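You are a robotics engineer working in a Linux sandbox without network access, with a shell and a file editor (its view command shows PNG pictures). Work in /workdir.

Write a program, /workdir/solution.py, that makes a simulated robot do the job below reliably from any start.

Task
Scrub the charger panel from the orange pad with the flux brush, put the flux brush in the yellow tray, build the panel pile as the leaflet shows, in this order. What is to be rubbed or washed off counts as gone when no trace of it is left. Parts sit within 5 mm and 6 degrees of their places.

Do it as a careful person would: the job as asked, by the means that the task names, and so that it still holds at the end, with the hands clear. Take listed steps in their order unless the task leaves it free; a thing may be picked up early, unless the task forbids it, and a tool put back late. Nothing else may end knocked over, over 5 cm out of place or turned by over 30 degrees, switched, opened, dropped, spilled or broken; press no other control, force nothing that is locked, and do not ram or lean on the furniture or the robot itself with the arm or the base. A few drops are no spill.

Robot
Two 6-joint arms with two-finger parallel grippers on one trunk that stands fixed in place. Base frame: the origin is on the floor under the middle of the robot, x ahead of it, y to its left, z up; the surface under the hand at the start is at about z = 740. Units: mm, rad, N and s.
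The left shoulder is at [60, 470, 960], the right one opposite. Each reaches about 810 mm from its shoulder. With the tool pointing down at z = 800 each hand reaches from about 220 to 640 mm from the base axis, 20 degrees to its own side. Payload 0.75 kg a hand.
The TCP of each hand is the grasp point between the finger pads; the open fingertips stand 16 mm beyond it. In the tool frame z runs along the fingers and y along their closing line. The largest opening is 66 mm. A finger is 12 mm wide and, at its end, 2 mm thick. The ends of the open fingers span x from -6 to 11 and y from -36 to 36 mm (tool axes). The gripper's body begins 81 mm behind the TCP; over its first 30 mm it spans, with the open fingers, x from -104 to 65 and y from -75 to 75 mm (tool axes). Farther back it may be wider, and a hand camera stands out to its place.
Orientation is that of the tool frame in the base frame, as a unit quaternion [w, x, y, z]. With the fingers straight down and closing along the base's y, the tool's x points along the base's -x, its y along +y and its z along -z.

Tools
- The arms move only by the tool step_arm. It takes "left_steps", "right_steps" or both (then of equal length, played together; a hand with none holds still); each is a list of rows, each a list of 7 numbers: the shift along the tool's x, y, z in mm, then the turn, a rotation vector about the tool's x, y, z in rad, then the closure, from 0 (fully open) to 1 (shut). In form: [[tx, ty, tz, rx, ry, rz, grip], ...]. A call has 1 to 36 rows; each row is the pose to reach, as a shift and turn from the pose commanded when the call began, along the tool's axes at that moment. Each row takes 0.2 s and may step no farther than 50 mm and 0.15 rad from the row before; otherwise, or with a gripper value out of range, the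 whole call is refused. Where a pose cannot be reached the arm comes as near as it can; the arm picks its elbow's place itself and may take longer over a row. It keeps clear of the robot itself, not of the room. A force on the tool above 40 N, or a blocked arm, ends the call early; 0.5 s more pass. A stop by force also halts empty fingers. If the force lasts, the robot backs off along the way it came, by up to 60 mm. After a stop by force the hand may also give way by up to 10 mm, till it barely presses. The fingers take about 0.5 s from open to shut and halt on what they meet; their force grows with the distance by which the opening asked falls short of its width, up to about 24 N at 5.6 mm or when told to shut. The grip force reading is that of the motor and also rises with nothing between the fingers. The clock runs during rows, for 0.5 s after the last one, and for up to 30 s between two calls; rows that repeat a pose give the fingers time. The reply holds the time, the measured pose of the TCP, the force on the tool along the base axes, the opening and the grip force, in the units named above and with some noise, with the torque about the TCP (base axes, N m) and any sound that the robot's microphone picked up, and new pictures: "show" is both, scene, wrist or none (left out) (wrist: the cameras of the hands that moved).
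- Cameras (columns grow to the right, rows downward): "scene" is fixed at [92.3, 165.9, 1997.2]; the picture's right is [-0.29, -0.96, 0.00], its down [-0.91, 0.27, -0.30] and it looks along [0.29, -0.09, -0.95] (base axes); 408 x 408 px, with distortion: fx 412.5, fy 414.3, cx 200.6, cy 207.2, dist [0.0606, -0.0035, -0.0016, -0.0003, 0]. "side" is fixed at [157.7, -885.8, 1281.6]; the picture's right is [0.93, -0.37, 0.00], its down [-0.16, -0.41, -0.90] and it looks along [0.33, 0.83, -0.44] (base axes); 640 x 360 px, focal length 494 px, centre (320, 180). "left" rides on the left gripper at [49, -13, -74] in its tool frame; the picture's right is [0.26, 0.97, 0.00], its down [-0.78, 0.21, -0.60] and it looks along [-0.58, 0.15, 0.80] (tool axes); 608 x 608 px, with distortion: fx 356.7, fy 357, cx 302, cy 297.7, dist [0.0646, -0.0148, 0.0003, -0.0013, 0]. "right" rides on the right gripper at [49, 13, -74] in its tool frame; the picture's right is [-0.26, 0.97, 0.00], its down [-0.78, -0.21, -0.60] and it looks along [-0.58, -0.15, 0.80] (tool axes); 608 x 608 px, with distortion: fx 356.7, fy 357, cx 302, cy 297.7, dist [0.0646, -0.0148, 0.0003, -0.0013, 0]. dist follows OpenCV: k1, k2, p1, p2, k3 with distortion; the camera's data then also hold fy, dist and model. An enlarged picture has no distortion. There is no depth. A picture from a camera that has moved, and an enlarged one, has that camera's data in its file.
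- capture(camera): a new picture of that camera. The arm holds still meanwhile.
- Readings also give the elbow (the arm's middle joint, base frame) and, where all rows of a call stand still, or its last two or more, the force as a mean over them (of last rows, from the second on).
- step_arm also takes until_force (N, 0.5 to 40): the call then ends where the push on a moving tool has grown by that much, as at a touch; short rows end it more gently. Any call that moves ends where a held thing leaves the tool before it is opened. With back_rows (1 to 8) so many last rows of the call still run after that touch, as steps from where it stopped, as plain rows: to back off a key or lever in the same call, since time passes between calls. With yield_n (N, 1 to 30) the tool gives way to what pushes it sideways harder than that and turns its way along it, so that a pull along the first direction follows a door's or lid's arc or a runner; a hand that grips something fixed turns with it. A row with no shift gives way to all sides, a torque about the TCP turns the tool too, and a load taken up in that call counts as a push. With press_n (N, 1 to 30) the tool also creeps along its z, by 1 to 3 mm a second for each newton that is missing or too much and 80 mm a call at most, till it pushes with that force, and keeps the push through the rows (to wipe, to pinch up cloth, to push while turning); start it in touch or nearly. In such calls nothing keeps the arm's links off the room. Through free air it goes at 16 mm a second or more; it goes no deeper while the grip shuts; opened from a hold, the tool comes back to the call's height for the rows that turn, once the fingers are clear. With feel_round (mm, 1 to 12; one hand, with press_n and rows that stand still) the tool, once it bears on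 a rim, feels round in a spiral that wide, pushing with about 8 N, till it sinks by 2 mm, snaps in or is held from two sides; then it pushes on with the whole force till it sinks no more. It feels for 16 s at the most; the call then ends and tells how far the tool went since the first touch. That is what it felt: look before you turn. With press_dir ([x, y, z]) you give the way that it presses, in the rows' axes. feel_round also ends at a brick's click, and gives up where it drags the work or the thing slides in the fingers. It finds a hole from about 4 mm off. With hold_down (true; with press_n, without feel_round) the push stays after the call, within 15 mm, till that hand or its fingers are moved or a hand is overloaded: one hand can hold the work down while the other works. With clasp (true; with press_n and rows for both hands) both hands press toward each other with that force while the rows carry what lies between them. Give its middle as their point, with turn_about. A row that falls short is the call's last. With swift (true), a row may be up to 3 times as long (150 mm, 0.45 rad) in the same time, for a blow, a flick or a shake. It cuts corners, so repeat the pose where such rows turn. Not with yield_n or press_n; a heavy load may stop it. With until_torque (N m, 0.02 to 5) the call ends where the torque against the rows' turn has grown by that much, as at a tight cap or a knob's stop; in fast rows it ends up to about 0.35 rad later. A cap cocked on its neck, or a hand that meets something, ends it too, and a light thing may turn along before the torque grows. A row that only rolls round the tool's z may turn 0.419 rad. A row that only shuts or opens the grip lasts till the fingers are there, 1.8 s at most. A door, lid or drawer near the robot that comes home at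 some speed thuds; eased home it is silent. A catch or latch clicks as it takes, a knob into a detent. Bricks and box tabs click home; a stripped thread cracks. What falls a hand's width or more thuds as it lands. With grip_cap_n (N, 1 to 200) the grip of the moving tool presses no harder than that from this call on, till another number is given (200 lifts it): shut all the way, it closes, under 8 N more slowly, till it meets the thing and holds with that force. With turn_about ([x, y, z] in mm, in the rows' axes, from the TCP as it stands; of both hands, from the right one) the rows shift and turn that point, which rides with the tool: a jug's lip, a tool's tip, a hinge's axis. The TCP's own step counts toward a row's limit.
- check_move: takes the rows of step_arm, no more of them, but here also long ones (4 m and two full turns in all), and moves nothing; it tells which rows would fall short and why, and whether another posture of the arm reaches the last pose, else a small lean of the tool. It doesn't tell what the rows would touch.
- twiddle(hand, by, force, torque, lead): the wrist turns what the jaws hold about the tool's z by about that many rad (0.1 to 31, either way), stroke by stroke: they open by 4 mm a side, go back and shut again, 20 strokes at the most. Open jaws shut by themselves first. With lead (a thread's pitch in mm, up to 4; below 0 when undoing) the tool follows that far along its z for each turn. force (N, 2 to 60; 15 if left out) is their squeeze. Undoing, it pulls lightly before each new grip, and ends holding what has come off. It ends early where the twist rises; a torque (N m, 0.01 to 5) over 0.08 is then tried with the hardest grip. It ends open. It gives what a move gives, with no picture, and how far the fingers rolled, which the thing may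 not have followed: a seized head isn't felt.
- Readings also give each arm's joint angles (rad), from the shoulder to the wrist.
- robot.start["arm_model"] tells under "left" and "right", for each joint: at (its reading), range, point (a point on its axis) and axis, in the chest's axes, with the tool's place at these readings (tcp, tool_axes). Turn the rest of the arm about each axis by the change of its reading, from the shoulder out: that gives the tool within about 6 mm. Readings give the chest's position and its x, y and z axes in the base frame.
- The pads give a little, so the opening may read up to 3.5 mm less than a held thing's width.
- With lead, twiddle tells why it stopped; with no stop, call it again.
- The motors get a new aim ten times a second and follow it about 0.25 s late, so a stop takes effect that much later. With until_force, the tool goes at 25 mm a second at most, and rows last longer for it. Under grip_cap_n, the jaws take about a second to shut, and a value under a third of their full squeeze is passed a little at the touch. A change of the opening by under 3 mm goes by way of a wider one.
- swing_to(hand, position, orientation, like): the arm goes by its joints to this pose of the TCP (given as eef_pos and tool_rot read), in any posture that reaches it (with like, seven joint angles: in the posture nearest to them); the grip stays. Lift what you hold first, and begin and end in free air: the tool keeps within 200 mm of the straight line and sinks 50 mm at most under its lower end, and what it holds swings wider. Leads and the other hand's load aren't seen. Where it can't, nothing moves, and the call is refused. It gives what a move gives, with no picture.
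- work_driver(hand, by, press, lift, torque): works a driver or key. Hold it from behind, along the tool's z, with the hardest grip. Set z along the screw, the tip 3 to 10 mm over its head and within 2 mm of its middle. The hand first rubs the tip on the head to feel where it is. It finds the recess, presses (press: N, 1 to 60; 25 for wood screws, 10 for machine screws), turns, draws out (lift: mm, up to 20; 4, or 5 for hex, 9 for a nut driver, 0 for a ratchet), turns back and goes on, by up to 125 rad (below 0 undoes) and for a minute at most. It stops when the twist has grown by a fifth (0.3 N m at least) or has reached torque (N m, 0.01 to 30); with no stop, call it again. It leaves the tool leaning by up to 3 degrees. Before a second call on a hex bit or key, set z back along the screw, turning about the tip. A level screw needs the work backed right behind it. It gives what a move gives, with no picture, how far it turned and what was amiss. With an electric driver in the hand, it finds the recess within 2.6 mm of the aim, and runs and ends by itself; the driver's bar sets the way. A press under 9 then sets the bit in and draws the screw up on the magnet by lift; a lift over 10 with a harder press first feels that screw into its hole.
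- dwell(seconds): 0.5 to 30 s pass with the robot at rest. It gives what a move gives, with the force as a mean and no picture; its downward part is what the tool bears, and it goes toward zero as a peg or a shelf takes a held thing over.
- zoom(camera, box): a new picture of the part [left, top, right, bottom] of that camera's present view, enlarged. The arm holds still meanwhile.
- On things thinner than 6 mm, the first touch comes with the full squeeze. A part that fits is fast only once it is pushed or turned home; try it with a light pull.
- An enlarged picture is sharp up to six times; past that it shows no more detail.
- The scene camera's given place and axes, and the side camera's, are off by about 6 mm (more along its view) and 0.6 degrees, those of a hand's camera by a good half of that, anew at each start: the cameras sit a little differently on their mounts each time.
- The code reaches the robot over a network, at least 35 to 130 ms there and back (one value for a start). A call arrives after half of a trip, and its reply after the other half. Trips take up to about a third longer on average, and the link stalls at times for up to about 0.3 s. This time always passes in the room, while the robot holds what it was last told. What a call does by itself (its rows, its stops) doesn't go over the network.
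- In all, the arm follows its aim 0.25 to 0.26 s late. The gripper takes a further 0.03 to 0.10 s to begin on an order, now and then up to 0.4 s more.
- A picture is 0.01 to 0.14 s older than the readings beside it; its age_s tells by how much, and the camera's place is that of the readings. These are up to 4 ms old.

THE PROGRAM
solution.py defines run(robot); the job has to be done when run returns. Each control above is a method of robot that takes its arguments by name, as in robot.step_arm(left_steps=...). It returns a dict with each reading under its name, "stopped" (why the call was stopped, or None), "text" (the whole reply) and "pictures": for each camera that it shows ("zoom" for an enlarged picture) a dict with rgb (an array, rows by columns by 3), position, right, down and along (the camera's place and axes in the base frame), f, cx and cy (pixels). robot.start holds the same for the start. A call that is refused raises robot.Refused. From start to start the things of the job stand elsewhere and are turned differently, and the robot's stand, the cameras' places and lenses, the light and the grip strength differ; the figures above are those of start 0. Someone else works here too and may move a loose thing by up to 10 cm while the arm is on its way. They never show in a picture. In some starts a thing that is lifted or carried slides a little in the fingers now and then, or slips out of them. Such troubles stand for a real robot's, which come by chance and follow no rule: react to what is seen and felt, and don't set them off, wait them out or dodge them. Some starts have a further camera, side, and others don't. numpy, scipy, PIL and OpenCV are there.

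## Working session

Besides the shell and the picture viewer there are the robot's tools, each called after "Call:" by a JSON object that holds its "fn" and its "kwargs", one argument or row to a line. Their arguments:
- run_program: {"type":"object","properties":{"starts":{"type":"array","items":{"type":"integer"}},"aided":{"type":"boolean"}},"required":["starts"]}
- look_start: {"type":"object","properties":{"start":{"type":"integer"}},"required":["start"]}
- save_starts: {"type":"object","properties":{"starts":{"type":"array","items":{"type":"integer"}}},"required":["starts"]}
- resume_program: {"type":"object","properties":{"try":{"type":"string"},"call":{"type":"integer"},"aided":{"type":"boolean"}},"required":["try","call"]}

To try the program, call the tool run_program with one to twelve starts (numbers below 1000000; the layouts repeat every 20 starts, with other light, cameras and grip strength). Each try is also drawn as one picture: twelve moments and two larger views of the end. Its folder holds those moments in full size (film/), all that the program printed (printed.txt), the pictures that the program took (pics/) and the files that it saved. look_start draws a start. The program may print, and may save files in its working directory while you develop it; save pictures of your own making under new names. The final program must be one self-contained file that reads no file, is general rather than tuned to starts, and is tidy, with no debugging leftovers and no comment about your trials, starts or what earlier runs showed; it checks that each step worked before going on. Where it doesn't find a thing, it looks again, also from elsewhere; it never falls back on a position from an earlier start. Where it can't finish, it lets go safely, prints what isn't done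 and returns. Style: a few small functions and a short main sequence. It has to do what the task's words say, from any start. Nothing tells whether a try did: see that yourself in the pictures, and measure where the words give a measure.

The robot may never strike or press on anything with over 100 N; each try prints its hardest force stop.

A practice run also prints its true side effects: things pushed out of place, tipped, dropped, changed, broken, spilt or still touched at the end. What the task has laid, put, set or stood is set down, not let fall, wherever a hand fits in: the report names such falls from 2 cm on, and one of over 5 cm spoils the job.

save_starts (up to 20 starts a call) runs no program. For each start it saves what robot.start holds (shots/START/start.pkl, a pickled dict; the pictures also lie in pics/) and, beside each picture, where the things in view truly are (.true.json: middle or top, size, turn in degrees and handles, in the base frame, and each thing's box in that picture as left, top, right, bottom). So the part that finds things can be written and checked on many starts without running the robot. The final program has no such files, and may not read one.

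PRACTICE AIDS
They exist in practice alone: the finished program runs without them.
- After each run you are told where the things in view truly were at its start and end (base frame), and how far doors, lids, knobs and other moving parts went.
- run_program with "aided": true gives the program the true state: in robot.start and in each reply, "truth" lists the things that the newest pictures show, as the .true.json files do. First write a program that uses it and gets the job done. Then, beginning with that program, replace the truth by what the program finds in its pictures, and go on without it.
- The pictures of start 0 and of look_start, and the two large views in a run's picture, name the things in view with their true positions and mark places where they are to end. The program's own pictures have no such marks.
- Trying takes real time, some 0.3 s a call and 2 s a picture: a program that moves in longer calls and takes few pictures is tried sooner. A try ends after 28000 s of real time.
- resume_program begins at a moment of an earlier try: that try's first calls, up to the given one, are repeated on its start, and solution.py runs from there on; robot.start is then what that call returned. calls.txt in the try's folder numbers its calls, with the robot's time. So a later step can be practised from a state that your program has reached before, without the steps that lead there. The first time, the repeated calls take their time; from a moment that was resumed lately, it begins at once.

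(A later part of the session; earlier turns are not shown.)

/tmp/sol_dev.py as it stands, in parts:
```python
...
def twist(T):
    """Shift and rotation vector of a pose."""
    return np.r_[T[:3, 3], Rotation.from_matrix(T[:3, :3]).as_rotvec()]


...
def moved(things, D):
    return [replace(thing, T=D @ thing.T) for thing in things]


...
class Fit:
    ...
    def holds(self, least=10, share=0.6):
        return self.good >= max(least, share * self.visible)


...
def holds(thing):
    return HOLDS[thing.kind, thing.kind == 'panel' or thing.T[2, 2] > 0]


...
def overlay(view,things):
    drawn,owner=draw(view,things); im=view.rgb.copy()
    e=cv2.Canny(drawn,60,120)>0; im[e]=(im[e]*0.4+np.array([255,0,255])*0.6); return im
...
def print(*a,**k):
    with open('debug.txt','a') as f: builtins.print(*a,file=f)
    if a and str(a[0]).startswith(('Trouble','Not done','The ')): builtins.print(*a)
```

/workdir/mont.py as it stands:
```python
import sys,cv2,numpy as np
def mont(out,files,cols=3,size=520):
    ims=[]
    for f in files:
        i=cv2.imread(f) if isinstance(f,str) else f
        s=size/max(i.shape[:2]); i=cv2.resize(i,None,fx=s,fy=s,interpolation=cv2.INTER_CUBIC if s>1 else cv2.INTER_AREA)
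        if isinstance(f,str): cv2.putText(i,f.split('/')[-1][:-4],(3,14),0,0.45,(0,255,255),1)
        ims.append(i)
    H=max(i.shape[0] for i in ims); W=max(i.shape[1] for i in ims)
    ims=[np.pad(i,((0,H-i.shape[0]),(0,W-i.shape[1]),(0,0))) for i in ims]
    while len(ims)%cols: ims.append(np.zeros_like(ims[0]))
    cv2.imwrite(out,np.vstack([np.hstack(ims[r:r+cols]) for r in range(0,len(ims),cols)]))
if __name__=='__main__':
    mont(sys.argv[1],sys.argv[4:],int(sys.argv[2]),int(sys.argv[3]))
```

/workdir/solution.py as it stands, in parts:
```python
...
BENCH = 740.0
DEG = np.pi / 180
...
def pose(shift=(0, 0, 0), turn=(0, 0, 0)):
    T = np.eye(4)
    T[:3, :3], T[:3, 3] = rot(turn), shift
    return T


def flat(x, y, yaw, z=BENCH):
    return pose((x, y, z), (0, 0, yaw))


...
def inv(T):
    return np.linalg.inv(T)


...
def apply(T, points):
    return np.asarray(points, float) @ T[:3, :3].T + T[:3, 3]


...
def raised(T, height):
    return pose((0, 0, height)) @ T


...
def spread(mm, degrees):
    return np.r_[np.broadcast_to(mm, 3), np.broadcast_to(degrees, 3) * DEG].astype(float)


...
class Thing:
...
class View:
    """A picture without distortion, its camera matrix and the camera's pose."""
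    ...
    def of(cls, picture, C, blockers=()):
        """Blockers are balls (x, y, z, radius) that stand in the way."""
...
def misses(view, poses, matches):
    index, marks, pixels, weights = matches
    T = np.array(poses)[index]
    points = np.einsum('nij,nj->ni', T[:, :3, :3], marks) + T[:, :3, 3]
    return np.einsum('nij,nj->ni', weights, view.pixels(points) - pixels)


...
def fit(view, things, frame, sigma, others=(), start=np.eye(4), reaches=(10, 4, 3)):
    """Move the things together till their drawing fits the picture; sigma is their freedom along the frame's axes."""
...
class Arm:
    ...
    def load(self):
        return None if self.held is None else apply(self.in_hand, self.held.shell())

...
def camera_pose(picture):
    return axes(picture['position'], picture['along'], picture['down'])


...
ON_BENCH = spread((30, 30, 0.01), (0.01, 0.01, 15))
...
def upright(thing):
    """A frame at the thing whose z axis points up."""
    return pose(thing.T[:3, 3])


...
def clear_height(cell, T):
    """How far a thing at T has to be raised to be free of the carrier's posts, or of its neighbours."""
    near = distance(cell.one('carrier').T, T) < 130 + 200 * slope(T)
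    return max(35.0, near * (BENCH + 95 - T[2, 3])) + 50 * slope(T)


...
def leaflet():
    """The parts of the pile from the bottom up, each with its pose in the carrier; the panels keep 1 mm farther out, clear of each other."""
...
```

```bash
cd /workdir && cp solution.py keep/solution_055.py && cp -r src keep/src_055 && python - <<'E'
import glob,json,numpy as np,cv2,sys
sys.path.insert(0,'.'); from mont import mont
for s,k in ((104,48),(105,48)):
    fs=sorted(glob.glob(f'runs/055_start{s}/pics/*.png'),key=lambda f:int(f.split('/')[-1].split('_')[0]))
    print(s,len(fs),[f.split('/')[-1][:-4] for f in fs[-90:]])
E
tail -75 runs/055_start105/calls.txt | tr '\n' ';'
```

```text
104 156 ['244_zoom', '259_zoom', '260_zoom', '263_right', '265_right', '269_zoom', '270_zoom', '271_zoom', '272_zoom', '273_zoom', '274_zoom', '275_zoom', '276_zoom', '277_zoom', '278_zoom', '279_zoom', '281_zoom', '283_right', '285_right', '290_right', '292_zoom', '293_right', '294_zoom', '296_zoom', '307_zoom', '309_left', '311_left', '318_left', '320_zoom', '321_left', '322_zoom', '325_zoom', '335_zoom', '337_right', '339_right', '345_right', '347_zoom', '348_right', '349_zoom', '351_zoom', '361_zoom', '362_zoom', '364_left', '371_zoom', '372_zoom', '386_zoom', '387_zoom', '388_zoom', '389_zoom', '390_zoom', '391_zoom', '392_zoom', '393_zoom', '394_zoom', '395_zoom', '396_zoom', '397_zoom', '398_zoom', '399_zoom', '400_zoom', '401_zoom', '402_zoom', '403_zoom', '406_right', '410_zoom', '411_zoom', '412_zoom', '413_zoom', '414_zoom', '415_zoom', '416_zoom', '417_zoom', '420_right', '426_zoom', '427_zoom', '428_zoom', '429_zoom', '430_zoom', '431_zoom', '432_zoom', '433_zoom', '436_right', '441_zoom', '442_zoom', '443_zoom', '444_zoom', '445_zoom', '446_zoom', '447_zoom', '448_zoom']
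105 143 ['204_zoom', '205_zoom', '206_zoom', '207_zoom', '208_zoom', '209_zoom', '210_zoom', '211_zoom', '212_zoom', '215_left', '218_left', '224_left', '226_zoom', '227_left', '229_zoom', '231_zoom', '244_zoom', '246_left', '249_left', '255_left', '257_zoom', '258_left', '259_zoom', '265_zoom', '276_zoom', '277_zoom', '280_left', '288_zoom', '289_left', '294_zoom', '295_zoom', '296_zoom', '297_zoom', '298_zoom', '299_zoom', '300_zoom', '301_zoom', '302_zoom', '304_zoom', '305_zoom', '321_zoom', '322_zoom', '323_zoom', '324_zoom', '325_zoom', '326_zoom', '327_zoom', '328_zoom', '329_zoom', '330_zoom', '331_zoom', '332_zoom', '333_zoom', '334_zoom', '337_right', '339_right', '343_zoom', '344_zoom', '345_zoom', '346_zoom', '347_zoom', '348_zoom', '349_zoom', '350_zoom', '351_zoom', '352_zoom', '354_right', '356_right', '361_zoom', '362_zoom', '363_zoom', '364_zoom', '365_zoom', '366_zoom', '367_zoom', '368_zoom', '369_zoom', '370_zoom', '372_right', '374_right', '379_zoom', '380_zoom', '381_zoom', '382_zoom', '383_zoom', '384_zoom', '385_zoom', '386_zoom', '387_zoom', '388_zoom']
271 552.7 s step_arm;272 553.7 s step_arm;273 555.3 s step_arm;274 556.9 s step_arm;275 558.5 s step_arm;276 561.6 s step_arm;277 563.2 s step_arm;278 564.4 s step_arm;279 565.9 s step_arm;280 569.5 s step_arm;281 569.7 s zoom;282 570.3 s zoom;283 570.7 s zoom;284 571.1 s zoom;285 571.4 s zoom;286 571.8 s zoom;287 572.3 s zoom;288 572.7 s zoom;289 573.4 s zoom;290 573.8 s zoom;291 574.1 s zoom;292 574.5 s zoom;293 584.6 s zoom;294 585.2 s zoom;295 602.3 s step_arm;296 602.4 s capture;297 604.4 s step_arm;298 604.5 s capture;299 606.4 s step_arm;300 608.5 s step_arm;301 614.0 s step_arm;302 614.1 s zoom;303 614.5 s zoom;304 614.9 s zoom;305 615.2 s zoom;306 615.5 s zoom;307 616.0 s zoom;308 616.4 s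 zoom;309 616.9 s zoom;310 617.3 s zoom;311 617.7 s zoom;312 630.3 s step_arm;313 630.5 s capture;314 632.4 s step_arm;315 632.5 s capture;316 634.4 s step_arm;317 636.5 s step_arm;318 642.0 s step_arm;319 642.1 s zoom;320 642.4 s zoom;321 642.9 s zoom;322 643.2 s zoom;323 643.6 s zoom;324 644.0 s zoom;325 644.5 s zoom;326 644.9 s zoom;327 645.3 s zoom;328 645.7 s zoom;329 657.6 s step_arm;330 657.7 s capture;331 659.6 s step_arm;332 659.8 s capture;333 661.4 s step_arm;334 663.4 s step_arm;335 668.9 s step_arm;336 669.0 s zoom;337 669.4 s zoom;338 669.8 s zoom;339 670.1 s zoom;340 670.4 s zoom;341 670.8 s zoom;342 671.3 s zoom;343 671.7 s zoom;344 672.1 s zoom;345 672.4 s zoom;
```

View /workdir/runs/055_start105/film.png

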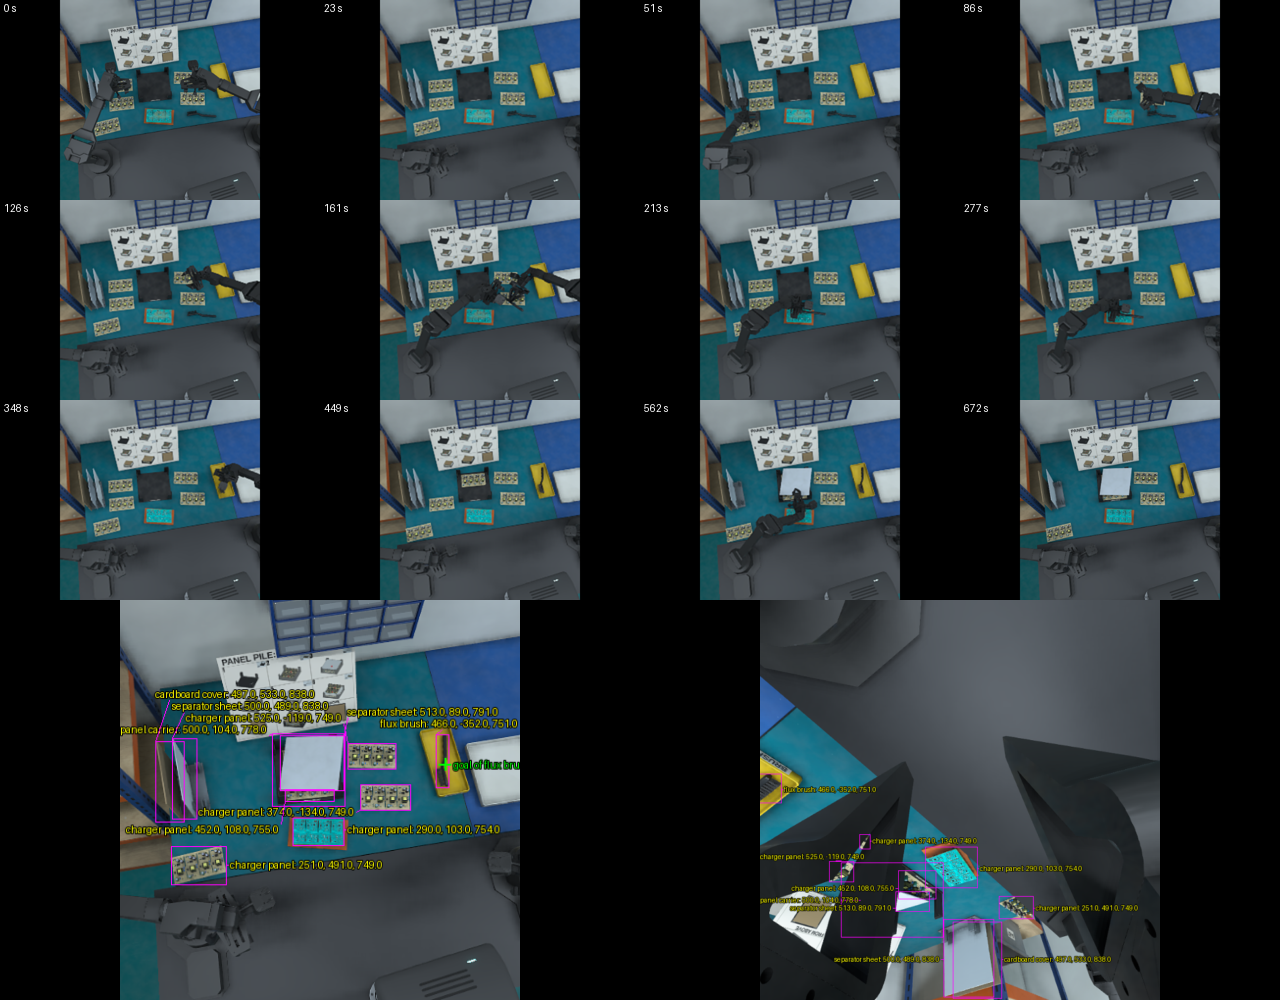

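```bash
cd /workdir && P=runs/055_start105/pics; python mont.py /tmp/a.png 5 340 $P/276_zoom.png $P/280_left.png $P/288_zoom.png $P/289_left.png $P/294_zoom.png $P/295_zoom.png $P/304_zoom.png $P/305_zoom.png $P/321_zoom.png $P/337_right.png; P=runs/055_start104/pics; python mont.py /tmp/b.png 5 340 $P/361_zoom.png $P/364_left.png $P/371_zoom.png $P/372_zoom.png $P/386_zoom.png $P/387_zoom.png $P/402_zoom.png $P/403_zoom.png $P/406_right.png $P/420_right.png; sed -n '243,272p' runs/055_start105/calls.txt | tr '\n' ';'; echo; sed -n '318,345p' runs/055_start104/calls.txt | tr '\n' ';'
```

```text
243 501.2 s step_arm;244 502.9 s step_arm;245 504.1 s step_arm;246 506.7 s step_arm;247 514.0 s step_arm;248 518.7 s step_arm;249 521.6 s step_arm;250 521.7 s zoom;251 522.1 s capture;252 525.0 s step_arm;253 533.1 s step_arm;254 537.4 s step_arm;255 537.5 s zoom;256 538.0 s zoom;257 538.4 s zoom;258 538.7 s zoom;259 539.1 s zoom;260 539.6 s zoom;261 540.1 s zoom;262 540.7 s zoom;263 541.1 s zoom;264 546.2 s step_arm;265 546.3 s zoom;266 546.7 s zoom;267 548.6 s step_arm;268 549.6 s step_arm;269 550.6 s step_arm;270 551.6 s step_arm;271 552.7 s step_arm;272 553.7 s step_arm;
318 617.7 s step_arm;319 621.5 s step_arm;320 621.5 s zoom;321 622.5 s zoom;322 626.9 s step_arm;323 626.9 s capture;324 628.3 s step_arm;325 629.9 s step_arm;326 631.0 s step_arm;327 633.7 s step_arm;328 639.7 s step_arm;329 639.8 s zoom;330 640.0 s zoom;331 641.2 s step_arm;332 642.2 s step_arm;333 643.1 s step_arm;334 644.1 s step_arm;335 645.1 s step_arm;336 646.0 s step_arm;337 648.0 s step_arm;338 649.3 s step_arm;339 652.3 s step_arm;340 653.7 s step_arm;341 654.8 s step_arm;342 656.2 s step_arm;343 659.4 s step_arm;344 659.4 s zoom;345 660.0 s zoom;
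```

View /tmp/a.png

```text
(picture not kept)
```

View /tmp/b.png

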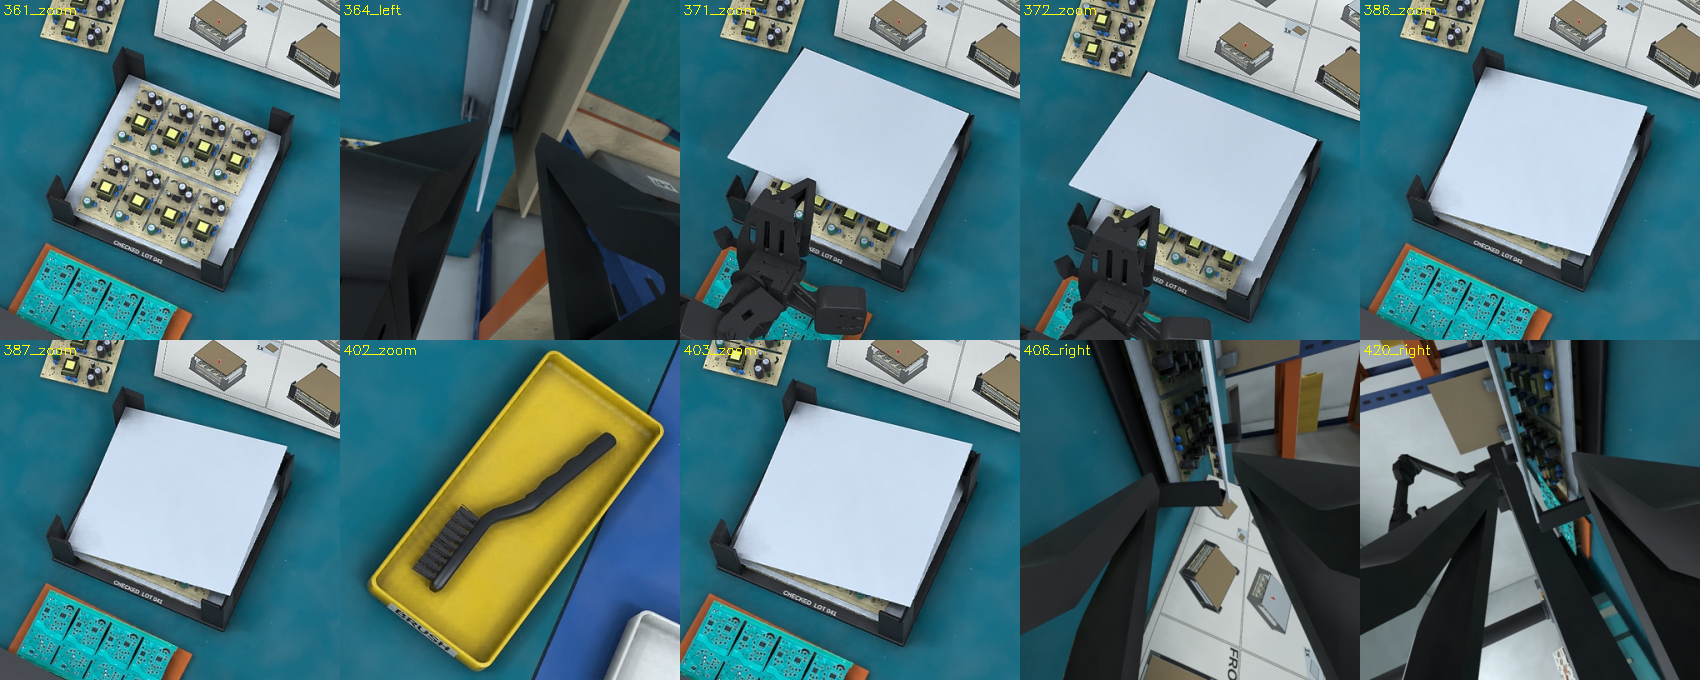

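```bash
cd /workdir && sed -n '/^def fit/,/^# ----/p' src/c_vision.py; grep -n "^def \|^class " src/e_cell.py src/c_vision.py | cut -d: -f3 | tr '\n' ' ' | cut -c1-2500
```

```text
def fit(view, things, frame, sigma, others=(), start=np.eye(4), reaches=(10, 4, 3)):
    """Move the things together till their drawing fits the picture; sigma is their freedom along the frame's axes."""
    def motion(x):
        return frame @ pose(x[:3], x[3:]) @ back

    def errors(x):
        D = motion(x)
        return misses(view, [D @ thing.T for thing in things], matches)

    back = inv(frame)
    x = twist(back @ start @ frame)
    for reach in reaches:
        matches, visible = match(view, moved(things, motion(x)), list(others), reach)
        if not matches:
            return Fit(motion(x), visible=visible)
        for slack in (reach, reach / 2, 2, 1, 1):
            trust = 2 / np.sqrt(1 + (errors(x) ** 2).sum(1, keepdims=True) / slack ** 2)
            at, *beside = [np.r_[(errors(y) * trust).ravel(), y / sigma] for y in x + np.eye(7, 6, -1) * 1e-5]
            x = x - np.linalg.lstsq((beside - at).T / 1e-5, at, rcond=None)[0]
    good = np.linalg.norm(errors(x), axis=1) < 2.8
    return Fit(motion(x), [column[good] for column in matches], int(good.sum()), visible)

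def place(group, T) def shift(things, D) def neighbours(known, things) def upright(thing) class Cell def candidates(view, group, centre, reach, yaws) def facing_right(view, things, choices) def label_side(view, T) def lies_free(thing, others) def sight_line(C, thing) def confirm_fallen(view, thing, others) def confirm(view, things, others) def discover(cell, guesses, known, patience=4) def lookouts(cell) def find_furniture(cell) def survey(cell) def in_rack(cell, sheet) def open_groups(cell) def track(cell, view, things, sigma, reaches) def travelled(thing, D) def follow_up(cell, things, view=None) def ground(cell, T) def loose_candidates(cell, view, thing, leans) def find_again(cell, things, known) def refresh(cell) def stow(arm) def viewpoints(cell, arm, count) def adjust(cell, panels, sightings) def calibrate(cell, sights) class View def draw(view, things, fine=3) def moved(things, D) def likeness(view, things, margin=3) def search(view, things, centre, reach, turns, step, along=None) def detail(rgb) def agreement(view, things, others=()) def match_patch(real, patch, reach) def match(view, things, others, reach, half=9) def misses(view, poses, matches) class Fit def fit(view, things, frame, sigma, others=(), start=np.eye(4), reaches=(10, 4, 3)) 
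```

```bash
cd /workdir && python - <<'E'
import glob,re
for f in sorted(glob.glob('runs/04[39]_*/debug.txt')+glob.glob('runs/05*_*/debug.txt')):
    L=[l.strip() for l in open(f) if l.startswith('look')]
    out=[]
    for i,l in enumerate(L):
        w=l.split()
        if w[2] in('separator','cover') and i>0 and i+1<len(L):
            prev=[x.split()[2] for x in L[max(0,i-3):i]]
            if prev[-1]=='carrier' and L[i+1].split()[2] in ('carrier',w[2]) and any(p==w[2] for p in prev[:-1]) or prev[-1]==w[2] and prev[-2]=='carrier':
                out.append(w[1]+':'+w[3]+re.sub(r'\s+',',',l[l.index('['):].replace('[ ','[')))
    print(f[5:8],f[14:16],' '.join(out))
E
sed -n '/^def sheet_model/,/^def /p' src/b_models.py; sed -n '/^def match(/,/^def fit/p' src/c_vision.py; sed -n '/^def search/,/^def detail/p' src/c_vision.py; sed -n '/^def track/,/^def ground/p' src/e_cell.py
```

```text
050 62 59:31/31[-0.6,0.7,0.2,0.1,-0.1,-0.2] 84:30/31[4.1,3.1,-1.,1.1,-0.2,2.,] 120:28/31[-1.5,0.3,0.4,0.2,-0.2,-0.2] 123:33/34[-1.8,0.9,-0.,-0.,-0.,-0.,]
050 64 59:31/31[-2.1,-0.7,0.9,0.3,0.,-0.1] 107:31/31[0.3,-1.4,0.3,0.1,-0.5,-0.1] 142:30/31[-0.6,-1.2,0.8,0.1,-0.1,-0.1] 145:34/34[-1.5,0.2,0.,-0.,-0.,0.2]
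050 70 59:31/31[-1.7,-2.3,-0.3,-0.3,0.7,-0.6] 84:31/31[-3.6,0.6,0.1,0.3,1.1,-0.3] 141:29/32[-2.6,0.4,-0.2,-0.2,0.3,-0.4] 144:33/33[-2.7,0.4,0.,-0.,-0.,0.,]
050 71 70:32/32[3.2,-1.6,-1.2,0.2,0.1,0.,] 110:30/31[4.4,3.2,-2.1,0.9,0.1,0.9] 153:31/31[4.8,-1.4,-0.8,0.,0.1,0.1] 156:32/34[-0.1,-0.3,-0.,-0.,0.,-0.3]
050 72 74:31/31[4.4,6.8,-1.5,1.,0.3,2.7] 118:31/31[0.7,-0.6,-0.2,0.1,0.2,-0.1] 160:29/31[-0.6,1.,0.6,0.2,0.1,0.2] 163:27/34[-1.9,-0.2,-0.,0.,0.,-0.,]
050 74 67:31/31[2.1,1.1,0.3,0.1,-0.3,0.2] 92:31/31[2.9,0.3,0.,-0.1,-0.4,0.2] 135:27/31[-0.4,1.3,0.2,0.3,-0.7,0.2] 138:34/34[0.4,2.5,0.,-0.,-0.,-0.1]
050 85 59:32/32[2.4,3.1,-0.4,-0.1,-0.1,0.1] 84:30/31[4.1,9.,-0.6,1.2,0.,4.6] 136:32/32[1.7,3.4,0.,0.5,-0.3,0.6] 139:34/34[-2.3,-0.1,0.,0.,-0.,-0.1]
050 86 88:30/31[1.8,-0.7,-0.6,0.1,0.2,-0.4] 154:30/32[2.8,-0.2,-0.5,0.2,-0.2,-0.4] 197:28/31[-0.,-1.,-0.1,0.1,0.3,-0.2] 200:34/34[-2.3,-1.,-0.,-0.,-0.,-0.2]
053 10 59:30/31[-0.9,-0.3,-0.1,0.5,-0.,0.1] 84:27/29[-0.6,0.1,-0.1,0.5,-0.1,0.3] 120:31/32[-1.5,3.4,0.,0.5,0.1,0.2] 123:32/34[-1.5,0.3,0.,-0.,-0.,-0.1]
053 87 68:28/31[3.6,-1.9,-1.6,0.2,0.1,0.3] 103:30/31[3.6,-1.9,-1.1,0.4,-0.3,0.6] 139:30/32[3.4,-2.7,-0.4,-0.4,-0.3,0.,] 142:31/34[-1.7,0.3,-0.,-0.,0.,0.1]
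def match(view, things, others, reach, half=9):
    """The marks found in the picture, as (thing's index, mark, pixel, weight), and how many were in sight.
    What lies loose in the carrier doesn't tell where the carrier is."""
    drawn, owner = draw(view, things + others)
    pad, found, visible = half + reach, [], 0
    real, drawn = cv2.copyMakeBorder(detail(view.rgb), *[pad] * 4, cv2.BORDER_CONSTANT), detail(drawn)
    for index, thing in enumerate(things[:1] if things[0].kind == 'carrier' else things):
        marks = thing.seen_from(view.C)[1]
        for mark, pixel in zip(marks, view.pixels(apply(thing.T, marks))):
            x, y = np.round(pixel).astype(int)
            if not (half <= x < drawn.shape[1] - half and half <= y < drawn.shape[0] - half):
                continue
            window = np.s_[y - half:y + half + 1, x - half:x + half + 1]
            if view.hidden[window].any() or drawn[window].std() < 0.003 or index + 1 not in owner[y - 2:y + 3, x - 2:x + 3]:
                continue
            visible += 1
            hit = match_patch(real[y:y + 2 * pad + 1, x:x + 2 * pad + 1], drawn[window], reach)
            if hit:
                found.append((index, mark, pixel + hit[0], hit[1]))
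    return [np.array(column) for column in zip(*found)], visible


def misses(view, poses, matches):
    index, marks, pixels, weights = matches
    T = np.array(poses)[index]
    points = np.einsum('nij,nj->ni', T[:, :3, :3], marks) + T[:, :3, 3]
    return np.einsum('nij,nj->ni', weights, view.pixels(points) - pixels)


@dataclass
class Fit:
    D: np.ndarray            # the motion that takes the things to where they are seen
    matches: list = None
    good: int = 0
    visible: int = 0

    def holds(self, least=10, share=0.6):
        return self.good >= max(least, share * self.visible)


def fit(view, things, frame, sigma, others=(), start=np.eye(4), reaches=(10, 4, 3)):
def search(view, things, centre, reach, turns, step, along=None):
    """Rough matches, best first, as (score, motion): the things turn about the line of sight and shift across it."""
    size = max(np.linalg.norm(apply(t.T, t.shell()) - centre, axis=1).max() for t in things)
    small = view.facing(centre, reach + size, step, along)
    hub, found = pose(centre) @ pose(turn=twist(small.C)[3:]), []
    for turn in turns:
        spin = hub @ pose(turn=(0, 0, turn)) @ inv(hub)
        scores = likeness(small, moved(things, spin))
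        for row, column in np.argwhere((scores > 0.25) & (scores == cv2.dilate(scores, np.ones((9, 9))))):
            shift = (np.array([column, row]) - len(scores) // 2) * step
            if np.abs(shift).max() <= reach:
                found.append((float(scores[row, column]), pose(hub[:3, :2] @ shift) @ spin))
    return sorted(found, key=lambda item: -item[0])


def detail(rgb):
def track(cell, view, things, sigma, reaches):
    """Fit things where they were; a panel's four boards are alike, so it may fit better one board further along."""
    T, others = things[0].T, neighbours(cell.things, things)
    frame = sight_line(cell.scene_camera(cell.scene_error), things[0]) if things[0].fallen else upright(things[0])
    found = fit(view, things, frame, sigma, others, reaches=reaches)
    for step in (40, -40) if things[0].kind == 'panel' and not found.holds(share=0.9) else ():
        other = fit(view, things, frame, sigma, others, T @ pose((step, 0, 0)) @ inv(T), reaches)
        found = other if other.holds(found.good + 4, found.good / max(found.visible, 1) + 0.1) else found
    DEBUG(view, things[0], found)
    return found


def travelled(thing, D):
    """How far this motion takes any part of the thing sideways."""
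    return np.linalg.norm((apply(D @ thing.T, thing.shell()) - apply(thing.T, thing.shell()))[:, :2], axis=1).max()


def follow_up(cell, things, view=None):
    """Correct the poses of things that are about where they were; tells whether they are."""
    found = track(cell, view or cell.close_up(things), things, ON_BENCH, (14, 6, 3))
    there = found.holds(6, 0.8 if things[0].kind == 'panel' else 0.6)
    if there:
        shift(things, found.D)
    return there


def ground(cell, T):
```

```bash
cd /workdir && ./build.sh dev/debug.py && sed -n '/^class View/,/^def draw/p' src/c_vision.py | head -60; grep -n "separator\|cover" src/b_models.py; sed -n '/^def sheet/,/^$/p' src/b_models.py; sed -n '/    def close_up/,/    def blocks/p' src/e_cell.py | head -50; sed -n '/^def sight_line/,/^def confirm(/p' src/e_cell.py
```

```text
class View:
    """A picture without distortion, its camera matrix and the camera's pose."""
    rgb: np.ndarray
    K: np.ndarray
    C: np.ndarray
    hidden: np.ndarray = None

    @classmethod
    def of(cls, picture, C, blockers=()):
        """Blockers are balls (x, y, z, radius) that stand in the way."""
        K = np.array([[picture['f'], 0, picture['cx']], [0, picture.get('fy', picture['f']), picture['cy']], [0, 0, 1]], float)
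        rgb = np.asarray(picture['rgb'], np.uint8)
        maps = cv2.initUndistortRectifyMap(K, np.array(picture.get('dist', [0] * 5), float), None, K, rgb.shape[1::-1], cv2.CV_32FC2)
        view = cls(cv2.remap(rgb, maps[0], None, cv2.INTER_CUBIC), K, C)
        view.hidden = cv2.remap(np.zeros(rgb.shape[:2], np.uint8), maps[0], None, cv2.INTER_NEAREST, borderValue=1)
        for ball in blockers:
            depth = (ball[:3] - C[:3, 3]) @ C[:3, 2]
            if depth > ball[3] + 5:
                cv2.circle(view.hidden, view.pixels(ball[:3]).astype(int).tolist(), int(ball[3] * K[0, 0] / depth), 1, -1)
        return view

    def pixels(self, points):
        local = (np.asarray(points) - self.C[:3, 3]) @ self.C[:3, :3]
        return local[..., :2] / np.maximum(local[..., 2:], 1) * self.K[[0, 1], [0, 1]] + self.K[:2, 2]

    def colours(self, points):
        """The picture's colours at a grid of points."""
        return np.float32(cv2.remap(self.rgb, np.float32(self.pixels(points)), None, cv2.INTER_LINEAR))

    def turned(self, C, K, size):
        """What a camera in the same place sees that is turned to C and has the matrix K."""
        H = K @ C[:3, :3].T @ self.C[:3, :3] @ inv(self.K)
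        blur = max(0.01, 0.4 * self.K[0, 0] / K[0, 0])
        rgb = cv2.warpPerspective(cv2.GaussianBlur(self.rgb, (0, 0), blur), H, size, borderValue=TEAL)
        return View(rgb, K, C, cv2.warpPerspective(self.hidden, H, size, flags=cv2.INTER_NEAREST, borderValue=1))

    def changed_since(self, before):
        """The picture with all hidden that looks, but for light and shade, as it did in an earlier one of the same fixed camera."""
        old = replace(before, C=self.C).turned(self.C, self.K, self.rgb.shape[1::-1])
        ratio = np.subtract(*(np.log(cv2.GaussianBlur(np.float32(view.rgb), (0, 0), 0.7) + 25) for view in (self, old)))
        ratio -= np.median(ratio, axis=(0, 1))
        changed = np.uint8(np.maximum(np.ptp(ratio, axis=2), np.abs(ratio).max(2) / 3) > 0.13)
        changed = cv2.erode(cv2.dilate(changed, np.ones((3, 3))), np.ones((3, 3)))
        return replace(self, hidden=self.hidden | (changed == 0))

    def reduced(self, points, fineness=1.9):
        """The picture made so small that the nearer ones of these points have about so many pixels to the mm."""
        scale = np.clip(self.K[0, 0] / np.percentile(np.linalg.norm(points - self.C[:3, 3], axis=1), 25) / fineness, 1, 2.2)
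        size = tuple(int(length / scale) for length in self.rgb.shape[1::-1])
        return self.turned(self.C, self.K / [[scale], [scale], [1]], size) if scale > 1.1 else self

    def facing(self, point, reach, step, along=None):
        """A square view round a point, `reach` mm to each side, `step` mm to the pixel."""
        C = axes(self.C[:3, 3], point - self.C[:3, 3] if along is None else along, self.C[:3, 1] if along is None else (0, -1, 0))
        local, size = apply(inv(C), point), int(2 * reach / step)
        f = local[2] / step
        K = np.array([[f, 0, size / 2 - local[0] / step], [0, f, size / 2 - local[1] / step], [0, 0, 1]])
        return self.turned(C, K, (size, size))


6:THICK = {'separator': 2.0, 'cover': 4.0}
157:          'separator': slab_model(200, 186, -1, 1, (150, 170, 192), (185, 200, 220)),
158:          'cover': slab_model(200, 186, -2, 2, (110, 98, 75), (150, 135, 110)),
163:           'separator': [pose((0, 0, 1))], 'cover': [pose((0, 0, 2))]}
166:                                  (('separator', 40, 0.033), ('separator', 0, 0.033), ('cover', -40, 0.0))]
    def close_up(self, things, margin=15):
        points = np.vstack([apply(thing.T, thing.shell()) for thing in things])
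        return self.scene_view(np.vstack([points + [dx, dy, 0] for dx in (-margin, margin) for dy in (-margin, margin)]))

    def overview(self):
        return self.scene_view([(x, y, BENCH) for x in (200, 760) for y in (-560, 620)])

    def hand_view(self, arm, thing=None):
        """A picture of the hand's camera, at a size that suits the thing to be looked at."""
        picture = self.call('capture', camera=arm.hand)['pictures'][arm.hand]
        blockers = finger_balls(arm.reading('grip_width')) + [0, 0, 0, 1.5]
        if arm.held and arm.held is not thing:
            blockers = np.vstack([blockers, level(apply(arm.in_hand, arm.held.shell(12)), 6)])
        view = View.of(picture, arm.camera(arm.read_joints(), arm.errors), np.c_[apply(arm.tool, blockers[:, :3]), blockers[:, 3]])
        return view.reduced(apply(thing.T, thing.model.marks)) if thing else view


def candidates(view, group, centre, reach, yaws):
    """Where on the bench the group may stand, as (score, things)."""
    T = flat(*centre, 0)
    return [(score, place(group, D @ T)) for score, D in search(view, place(group, T), T[:3, 3], reach, -np.asarray(yaws), 4.0, -UP)]


def facing_right(view, things, choices):
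    """Of the turns that look much alike, the one that fits best."""
    hub = upright(things[0])
    spun = [moved(things, hub @ pose(turn=(0, 0, turn)) @ inv(hub)) for turn in choices]
    return max((moved(way, fit(view, way, hub, ON_BENCH, reaches=(6, 3)).D) for way in spun), key=lambda way: agreement(view, way))


def label_side(view, T):
    """The carrier's pose, turned so that its label lies at -y."""
    strip = grid(np.arange(-28, 29), (-97, -96, -95), FLOOR)
    return max((T, T @ pose(turn=(0, 0, np.pi))), key=lambda T: view.colours(apply(T, strip)).min(-1).mean())


def lies_free(thing, others):
    """Whether the thing, as it is taken to lie, cuts into none of the others."""
    points = apply(thing.T, thing.shell(10))
    return not any(np.any(np.all(np.abs(apply(inv(other.T), points) - np.add(low, high) / 2) < np.subtract(high, low) / 2 - 1, axis=1))
                   for other in others for low, high in other.model.blocks)


def sight_line(C, thing):
    """A frame at the thing whose z axis is this camera's line of sight."""
    return axes(thing.T[:3, 3], thing.T[:3, 3] - C[:3, 3], (0, 1, 0))


def confirm_fallen(view, thing, others):
    """Fit a thing that may lean on something, from guesses round its best pose so far; tells whether it is there."""
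def sight_line(C, thing):
    """A frame at the thing whose z axis is this camera's line of sight."""
    return axes(thing.T[:3, 3], thing.T[:3, 3] - C[:3, 3], (0, 1, 0))


def confirm_fallen(view, thing, others):
    """Fit a thing that may lean on something, from guesses round its best pose so far; tells whether it is there."""
    def tried(change):
        guess = replace(thing, T=thing.T @ change)
        found = fit(view, [guess], sight_line(view.C, guess), ANYHOW, others, reaches=(16, 8, 4))
        guess.T = found.D @ guess.T
        facing = abs(guess.T[:3, 2] @ sight_line(view.C, guess)[:3, 2])
        return agreement(view, [guess], others) * (facing > 0.4), found, guess.T

    thing.fallen, thing.T = True, pose(-8 * sight_line(view.C, thing)[:3, 2]) @ thing.T
    turns, steps = ((0, np.pi), (0, 40, -40)) if thing.kind == 'panel' else ((0,), (0,))
    for changes in ([pose(turn=lean * 35 * DEG) @ pose(turn=(0, 0, turn)) for lean in LEANS for turn in turns],
                    [pose((step, 0, 0), (0, 0, turn)) for step in steps for turn in turns], [pose(turn=lean * 15 * DEG) for lean in LEANS]):
        score, found, thing.T = max(map(tried, changes), key=lambda result: result[0])
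        if score < 0.3:
            break
    DEBUG(view, thing, replace(found, D=np.eye(4)))
    SAY('fallen', round(score, 2), twist(thing.T)[:3], np.arccos(thing.T[2, 2].clip(-1, 1)) / DEG, apply(thing.T, thing.shell())[:, 2].min())
    return score > 0.45 and found.holds(20, 0.65)


def confirm(view, things, others):
```

```bash
cd /workdir && cp solution.py /tmp/dbg.py && cp keep/solution_055.py solution.py && cat > dev/t31.py <<'E'
"""the held sheet in runs 055: where it truly was, against where it should have been"""
import sys; sys.path.insert(0,'/workdir')
import json
from solution import *
def view(run,n):
    d=json.load(open(f'/workdir/runs/{run}/pics/{n}_zoom.json')); d['rgb']=cv2.imread(f'/workdir/runs/{run}/pics/{n}_zoom.png')[...,::-1].copy()
    return View.of(d,camera_pose(d))
def carrier(run,n,x,y,a):
    v=view(run,n); c=Thing('carrier',flat(x,y,a*DEG))
    best=max(((lambda f:(f.good,f))(fit(v,[c],upright(c),ON_BENCH,start=pose((dx,dy,0)),reaches=(14,6,3))) for dx in (-14,0,14) for dy in(-14,0,14)),key=lambda r:r[0])[1]
    c.T=best.D@c.T; print('carrier',best.good,best.visible); return c
if __name__=='__main__':
  np.set_printoptions(precision=1,suppress=True,linewidth=160)
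  for run,cn,pos,layer,ns in (('055_start104',361,(418,0,-87),5,(371,372,386)),('055_start105',294,(500,104,-93),2,(288,304,305,321))):
    c=carrier(run,cn,*pos); goal=c.T@list(leaflet())[layer][1]
    for n in ns:
        v=view(run,n); res=[]
        for tilt in (0,15,30):
          for yaw in (-12,0,12):
            h=clear_height.__wrapped__ if 0 else max(35,BENCH+95-goal[2,3])*(tilt>0)
            T=raised(goal@pose((0,79,0),(-tilt*DEG,0,0))@pose((0,-79,0))@pose((0,-80,0),(0,0,yaw*DEG))@pose((0,80,0)),h)
            s=Thing('separator',T); f=fit(v,[s],T,spread((20,20,20),(10,10,10)),[c],reaches=(38,20,10,5,3,3))
            e=np.linalg.norm(misses(v,[f.D@T],f.matches),axis=1).mean() if f.good else 9
            res.append((f.good-e,f.good,f.visible,e,f.D@T))
        r=max(res,key=lambda r:r[0]); L=inv(goal)@r[4]
        print(run,n,r[1],r[2],round(r[3],2),'pos',L[:3,3],'x axis: roll',np.round(np.arcsin(L[2,0])/DEG,1),'yaw',np.round(np.arctan2(L[1,0],L[0,0])/DEG,1),'tilt',np.round(-np.arcsin(L[2,1])/DEG,1),'far',apply(L,(0,93,0)),'near',apply(L,(0,-93,0)))
E
python dev/t31.py
```

```text
carrier 39 46
055_start104 371 29 34 0.47 pos [ 17.1 -16.4 123.4] x axis: roll -1.2 yaw 0.5 tilt 22.8 far [15.6 69.3 87.4] near [  18.7 -102.1  159.4]
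055_start104 372 29 34 0.49 pos [ 17.2 -16.6 123.8] x axis: roll -1.2 yaw 0.5 tilt 22.8 far [15.6 69.2 87.8] near [  18.7 -102.3  159.8]
055_start104 386 29 32 0.41 pos [ 2.3  7.1 10.7] x axis: roll 9.8 yaw 3.4 tilt -0.5 far [-3.4 99.9 11.5] near [  8.  -85.8   9.8]
carrier 44 46
055_start105 288 33 34 0.17 pos [-10.6   6.9  90. ] x axis: roll -1.4 yaw 4.7 tilt 21.4 far [-18.5  93.1  56.1] near [ -2.7 -79.4 124. ]
055_start105 304 33 34 0.25 pos [17.2 13.  89.4] x axis: roll 5.2 yaw -11.8 tilt 21.3 far [37.9 97.1 55.6] near [ -3.5 -71.1 123.3]
055_start105 305 33 34 0.24 pos [17.2 12.9 89.1] x axis: roll 5.2 yaw -11.8 tilt 21.3 far [37.9 97.1 55.3] near [ -3.5 -71.2 122.9]
055_start105 321 32 32 0.15 pos [14.  17.  20.6] x axis: roll 17.1 yaw -13.1 tilt -2.1 far [ 34.1 107.7  24. ] near [ -6.1 -73.7  17.3]
```

```bash
cd /workdir && cp /tmp/dbg.py dev/dbg.py && cat > dev/t32.py <<'E'
from t31 import *
from dbg import overlay
from mont import mont
np.set_printoptions(precision=1,suppress=True,linewidth=160)
run='055_start104'; c=carrier(run,361,418,0,-87); parts=[Thing(k,c.T@T) for k,T in list(leaflet())[:5]]; goal=c.T@list(leaflet())[5][1]
v=view(run,372); ims=[v.rgb[...,::-1].copy()]
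print('cam',apply(inv(goal),v.C[:3,3]))
for tilt in (15,20,25,30):
    T=raised(goal@pose((0,79,0),(-tilt*DEG,0,0))@pose((0,-79,0)),50); s=Thing('separator',T)
    for reaches in ((14,5,3),(38,14,6,3)):
        f=fit(v,[s],T,spread((12,12,0.4),(0.3,0.3,6)),[c]+parts,reaches=reaches); L=inv(T)@f.D@T
        print(tilt,reaches,f.good,f.visible,f.holds(7,0.6),twist(L)/spread(1,1))
        if tilt in (20,25): ims.append(overlay(v,moved([s],f.D))[...,::-1].copy())
mont('/tmp/a.png',ims,3,600)
E
cd dev && PYTHONPATH=/workdir python t32.py
```

```text
Traceback (most recent call last):
  File "/workdir/dev/t32.py", line 1, in <module>
    from t31 import *
  File "/workdir/dev/t31.py", line 4, in <module>
    from solution import *
  File "/workdir/solution.py", line 5, in <module>
    import cv2
ModuleNotFoundError: No module named 'cv2'
```

View /tmp/a.png

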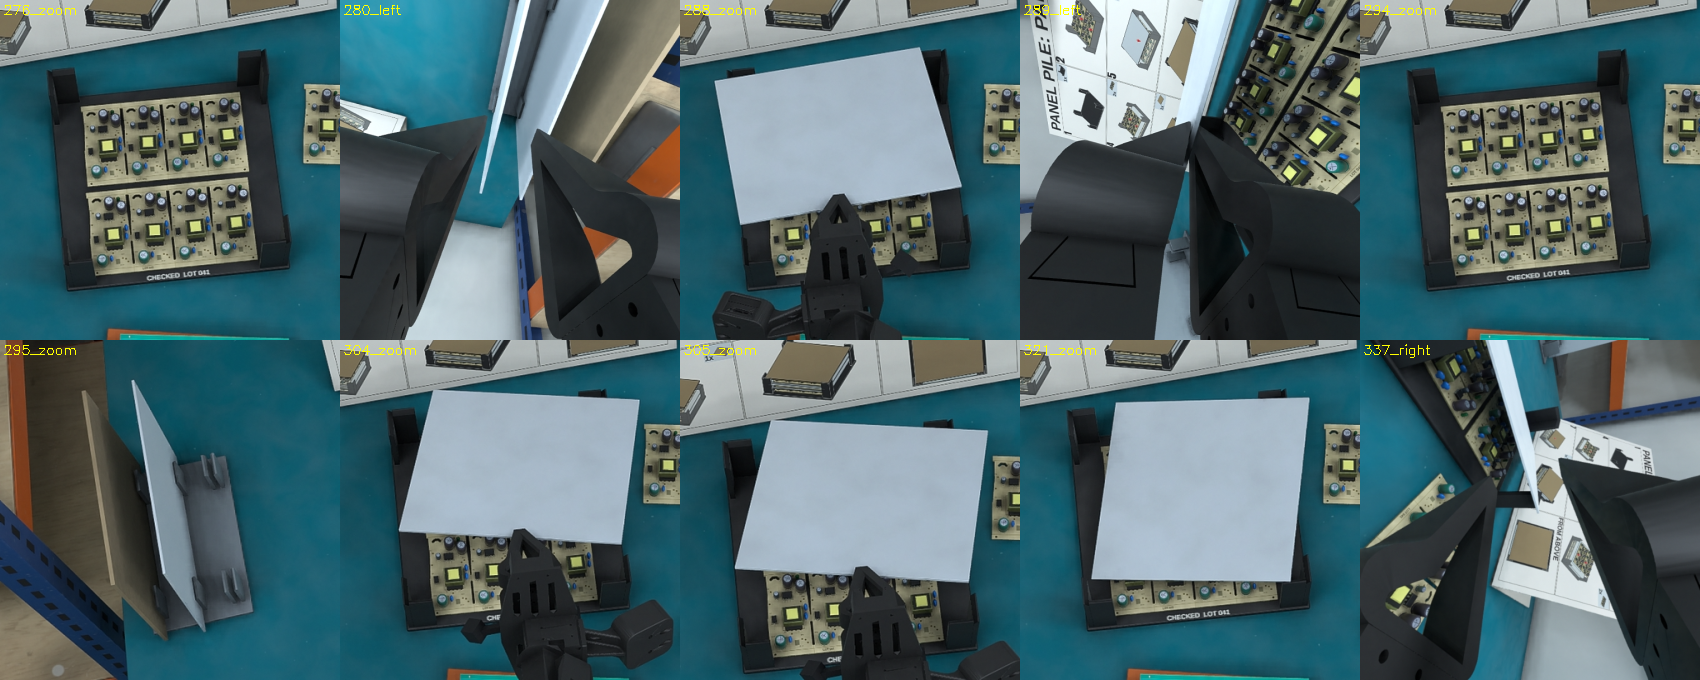

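```bash
cd /workdir/dev && python t32.py
```

```text
carrier 39 46
cam [ 225.2 -425.9 1104. ]
15 (14, 5, 3) 29 33 True [-0.7  1.7 -0.3 -2.6 -0.1 -1.5]
15 (38, 14, 6, 3) 26 33 True [-0.8  1.  -0.3 -2.2 -0.2 -1.7]
20 (14, 5, 3) 31 33 True [ 0.8 -2.9 -0.1  0.  -1.  -1.2]
20 (38, 14, 6, 3) 29 32 True [ 0.3 -2.9 -0.2  0.1 -1.2 -1.6]
25 (14, 5, 3) 24 34 True [ 4.5 -1.6 -0.3  0.1  0.2  1.1]
25 (38, 14, 6, 3) 25 34 True [ 4.4 -7.3  0.1  2.4 -0.3  0.1]
30 (14, 5, 3) 23 34 True [ 7.9 -1.5 -0.2  0.7  0.7  2.7]
30 (38, 14, 6, 3) 23 34 True [ 7.6 -2.3 -0.4  0.7  0.2  3.1]
```

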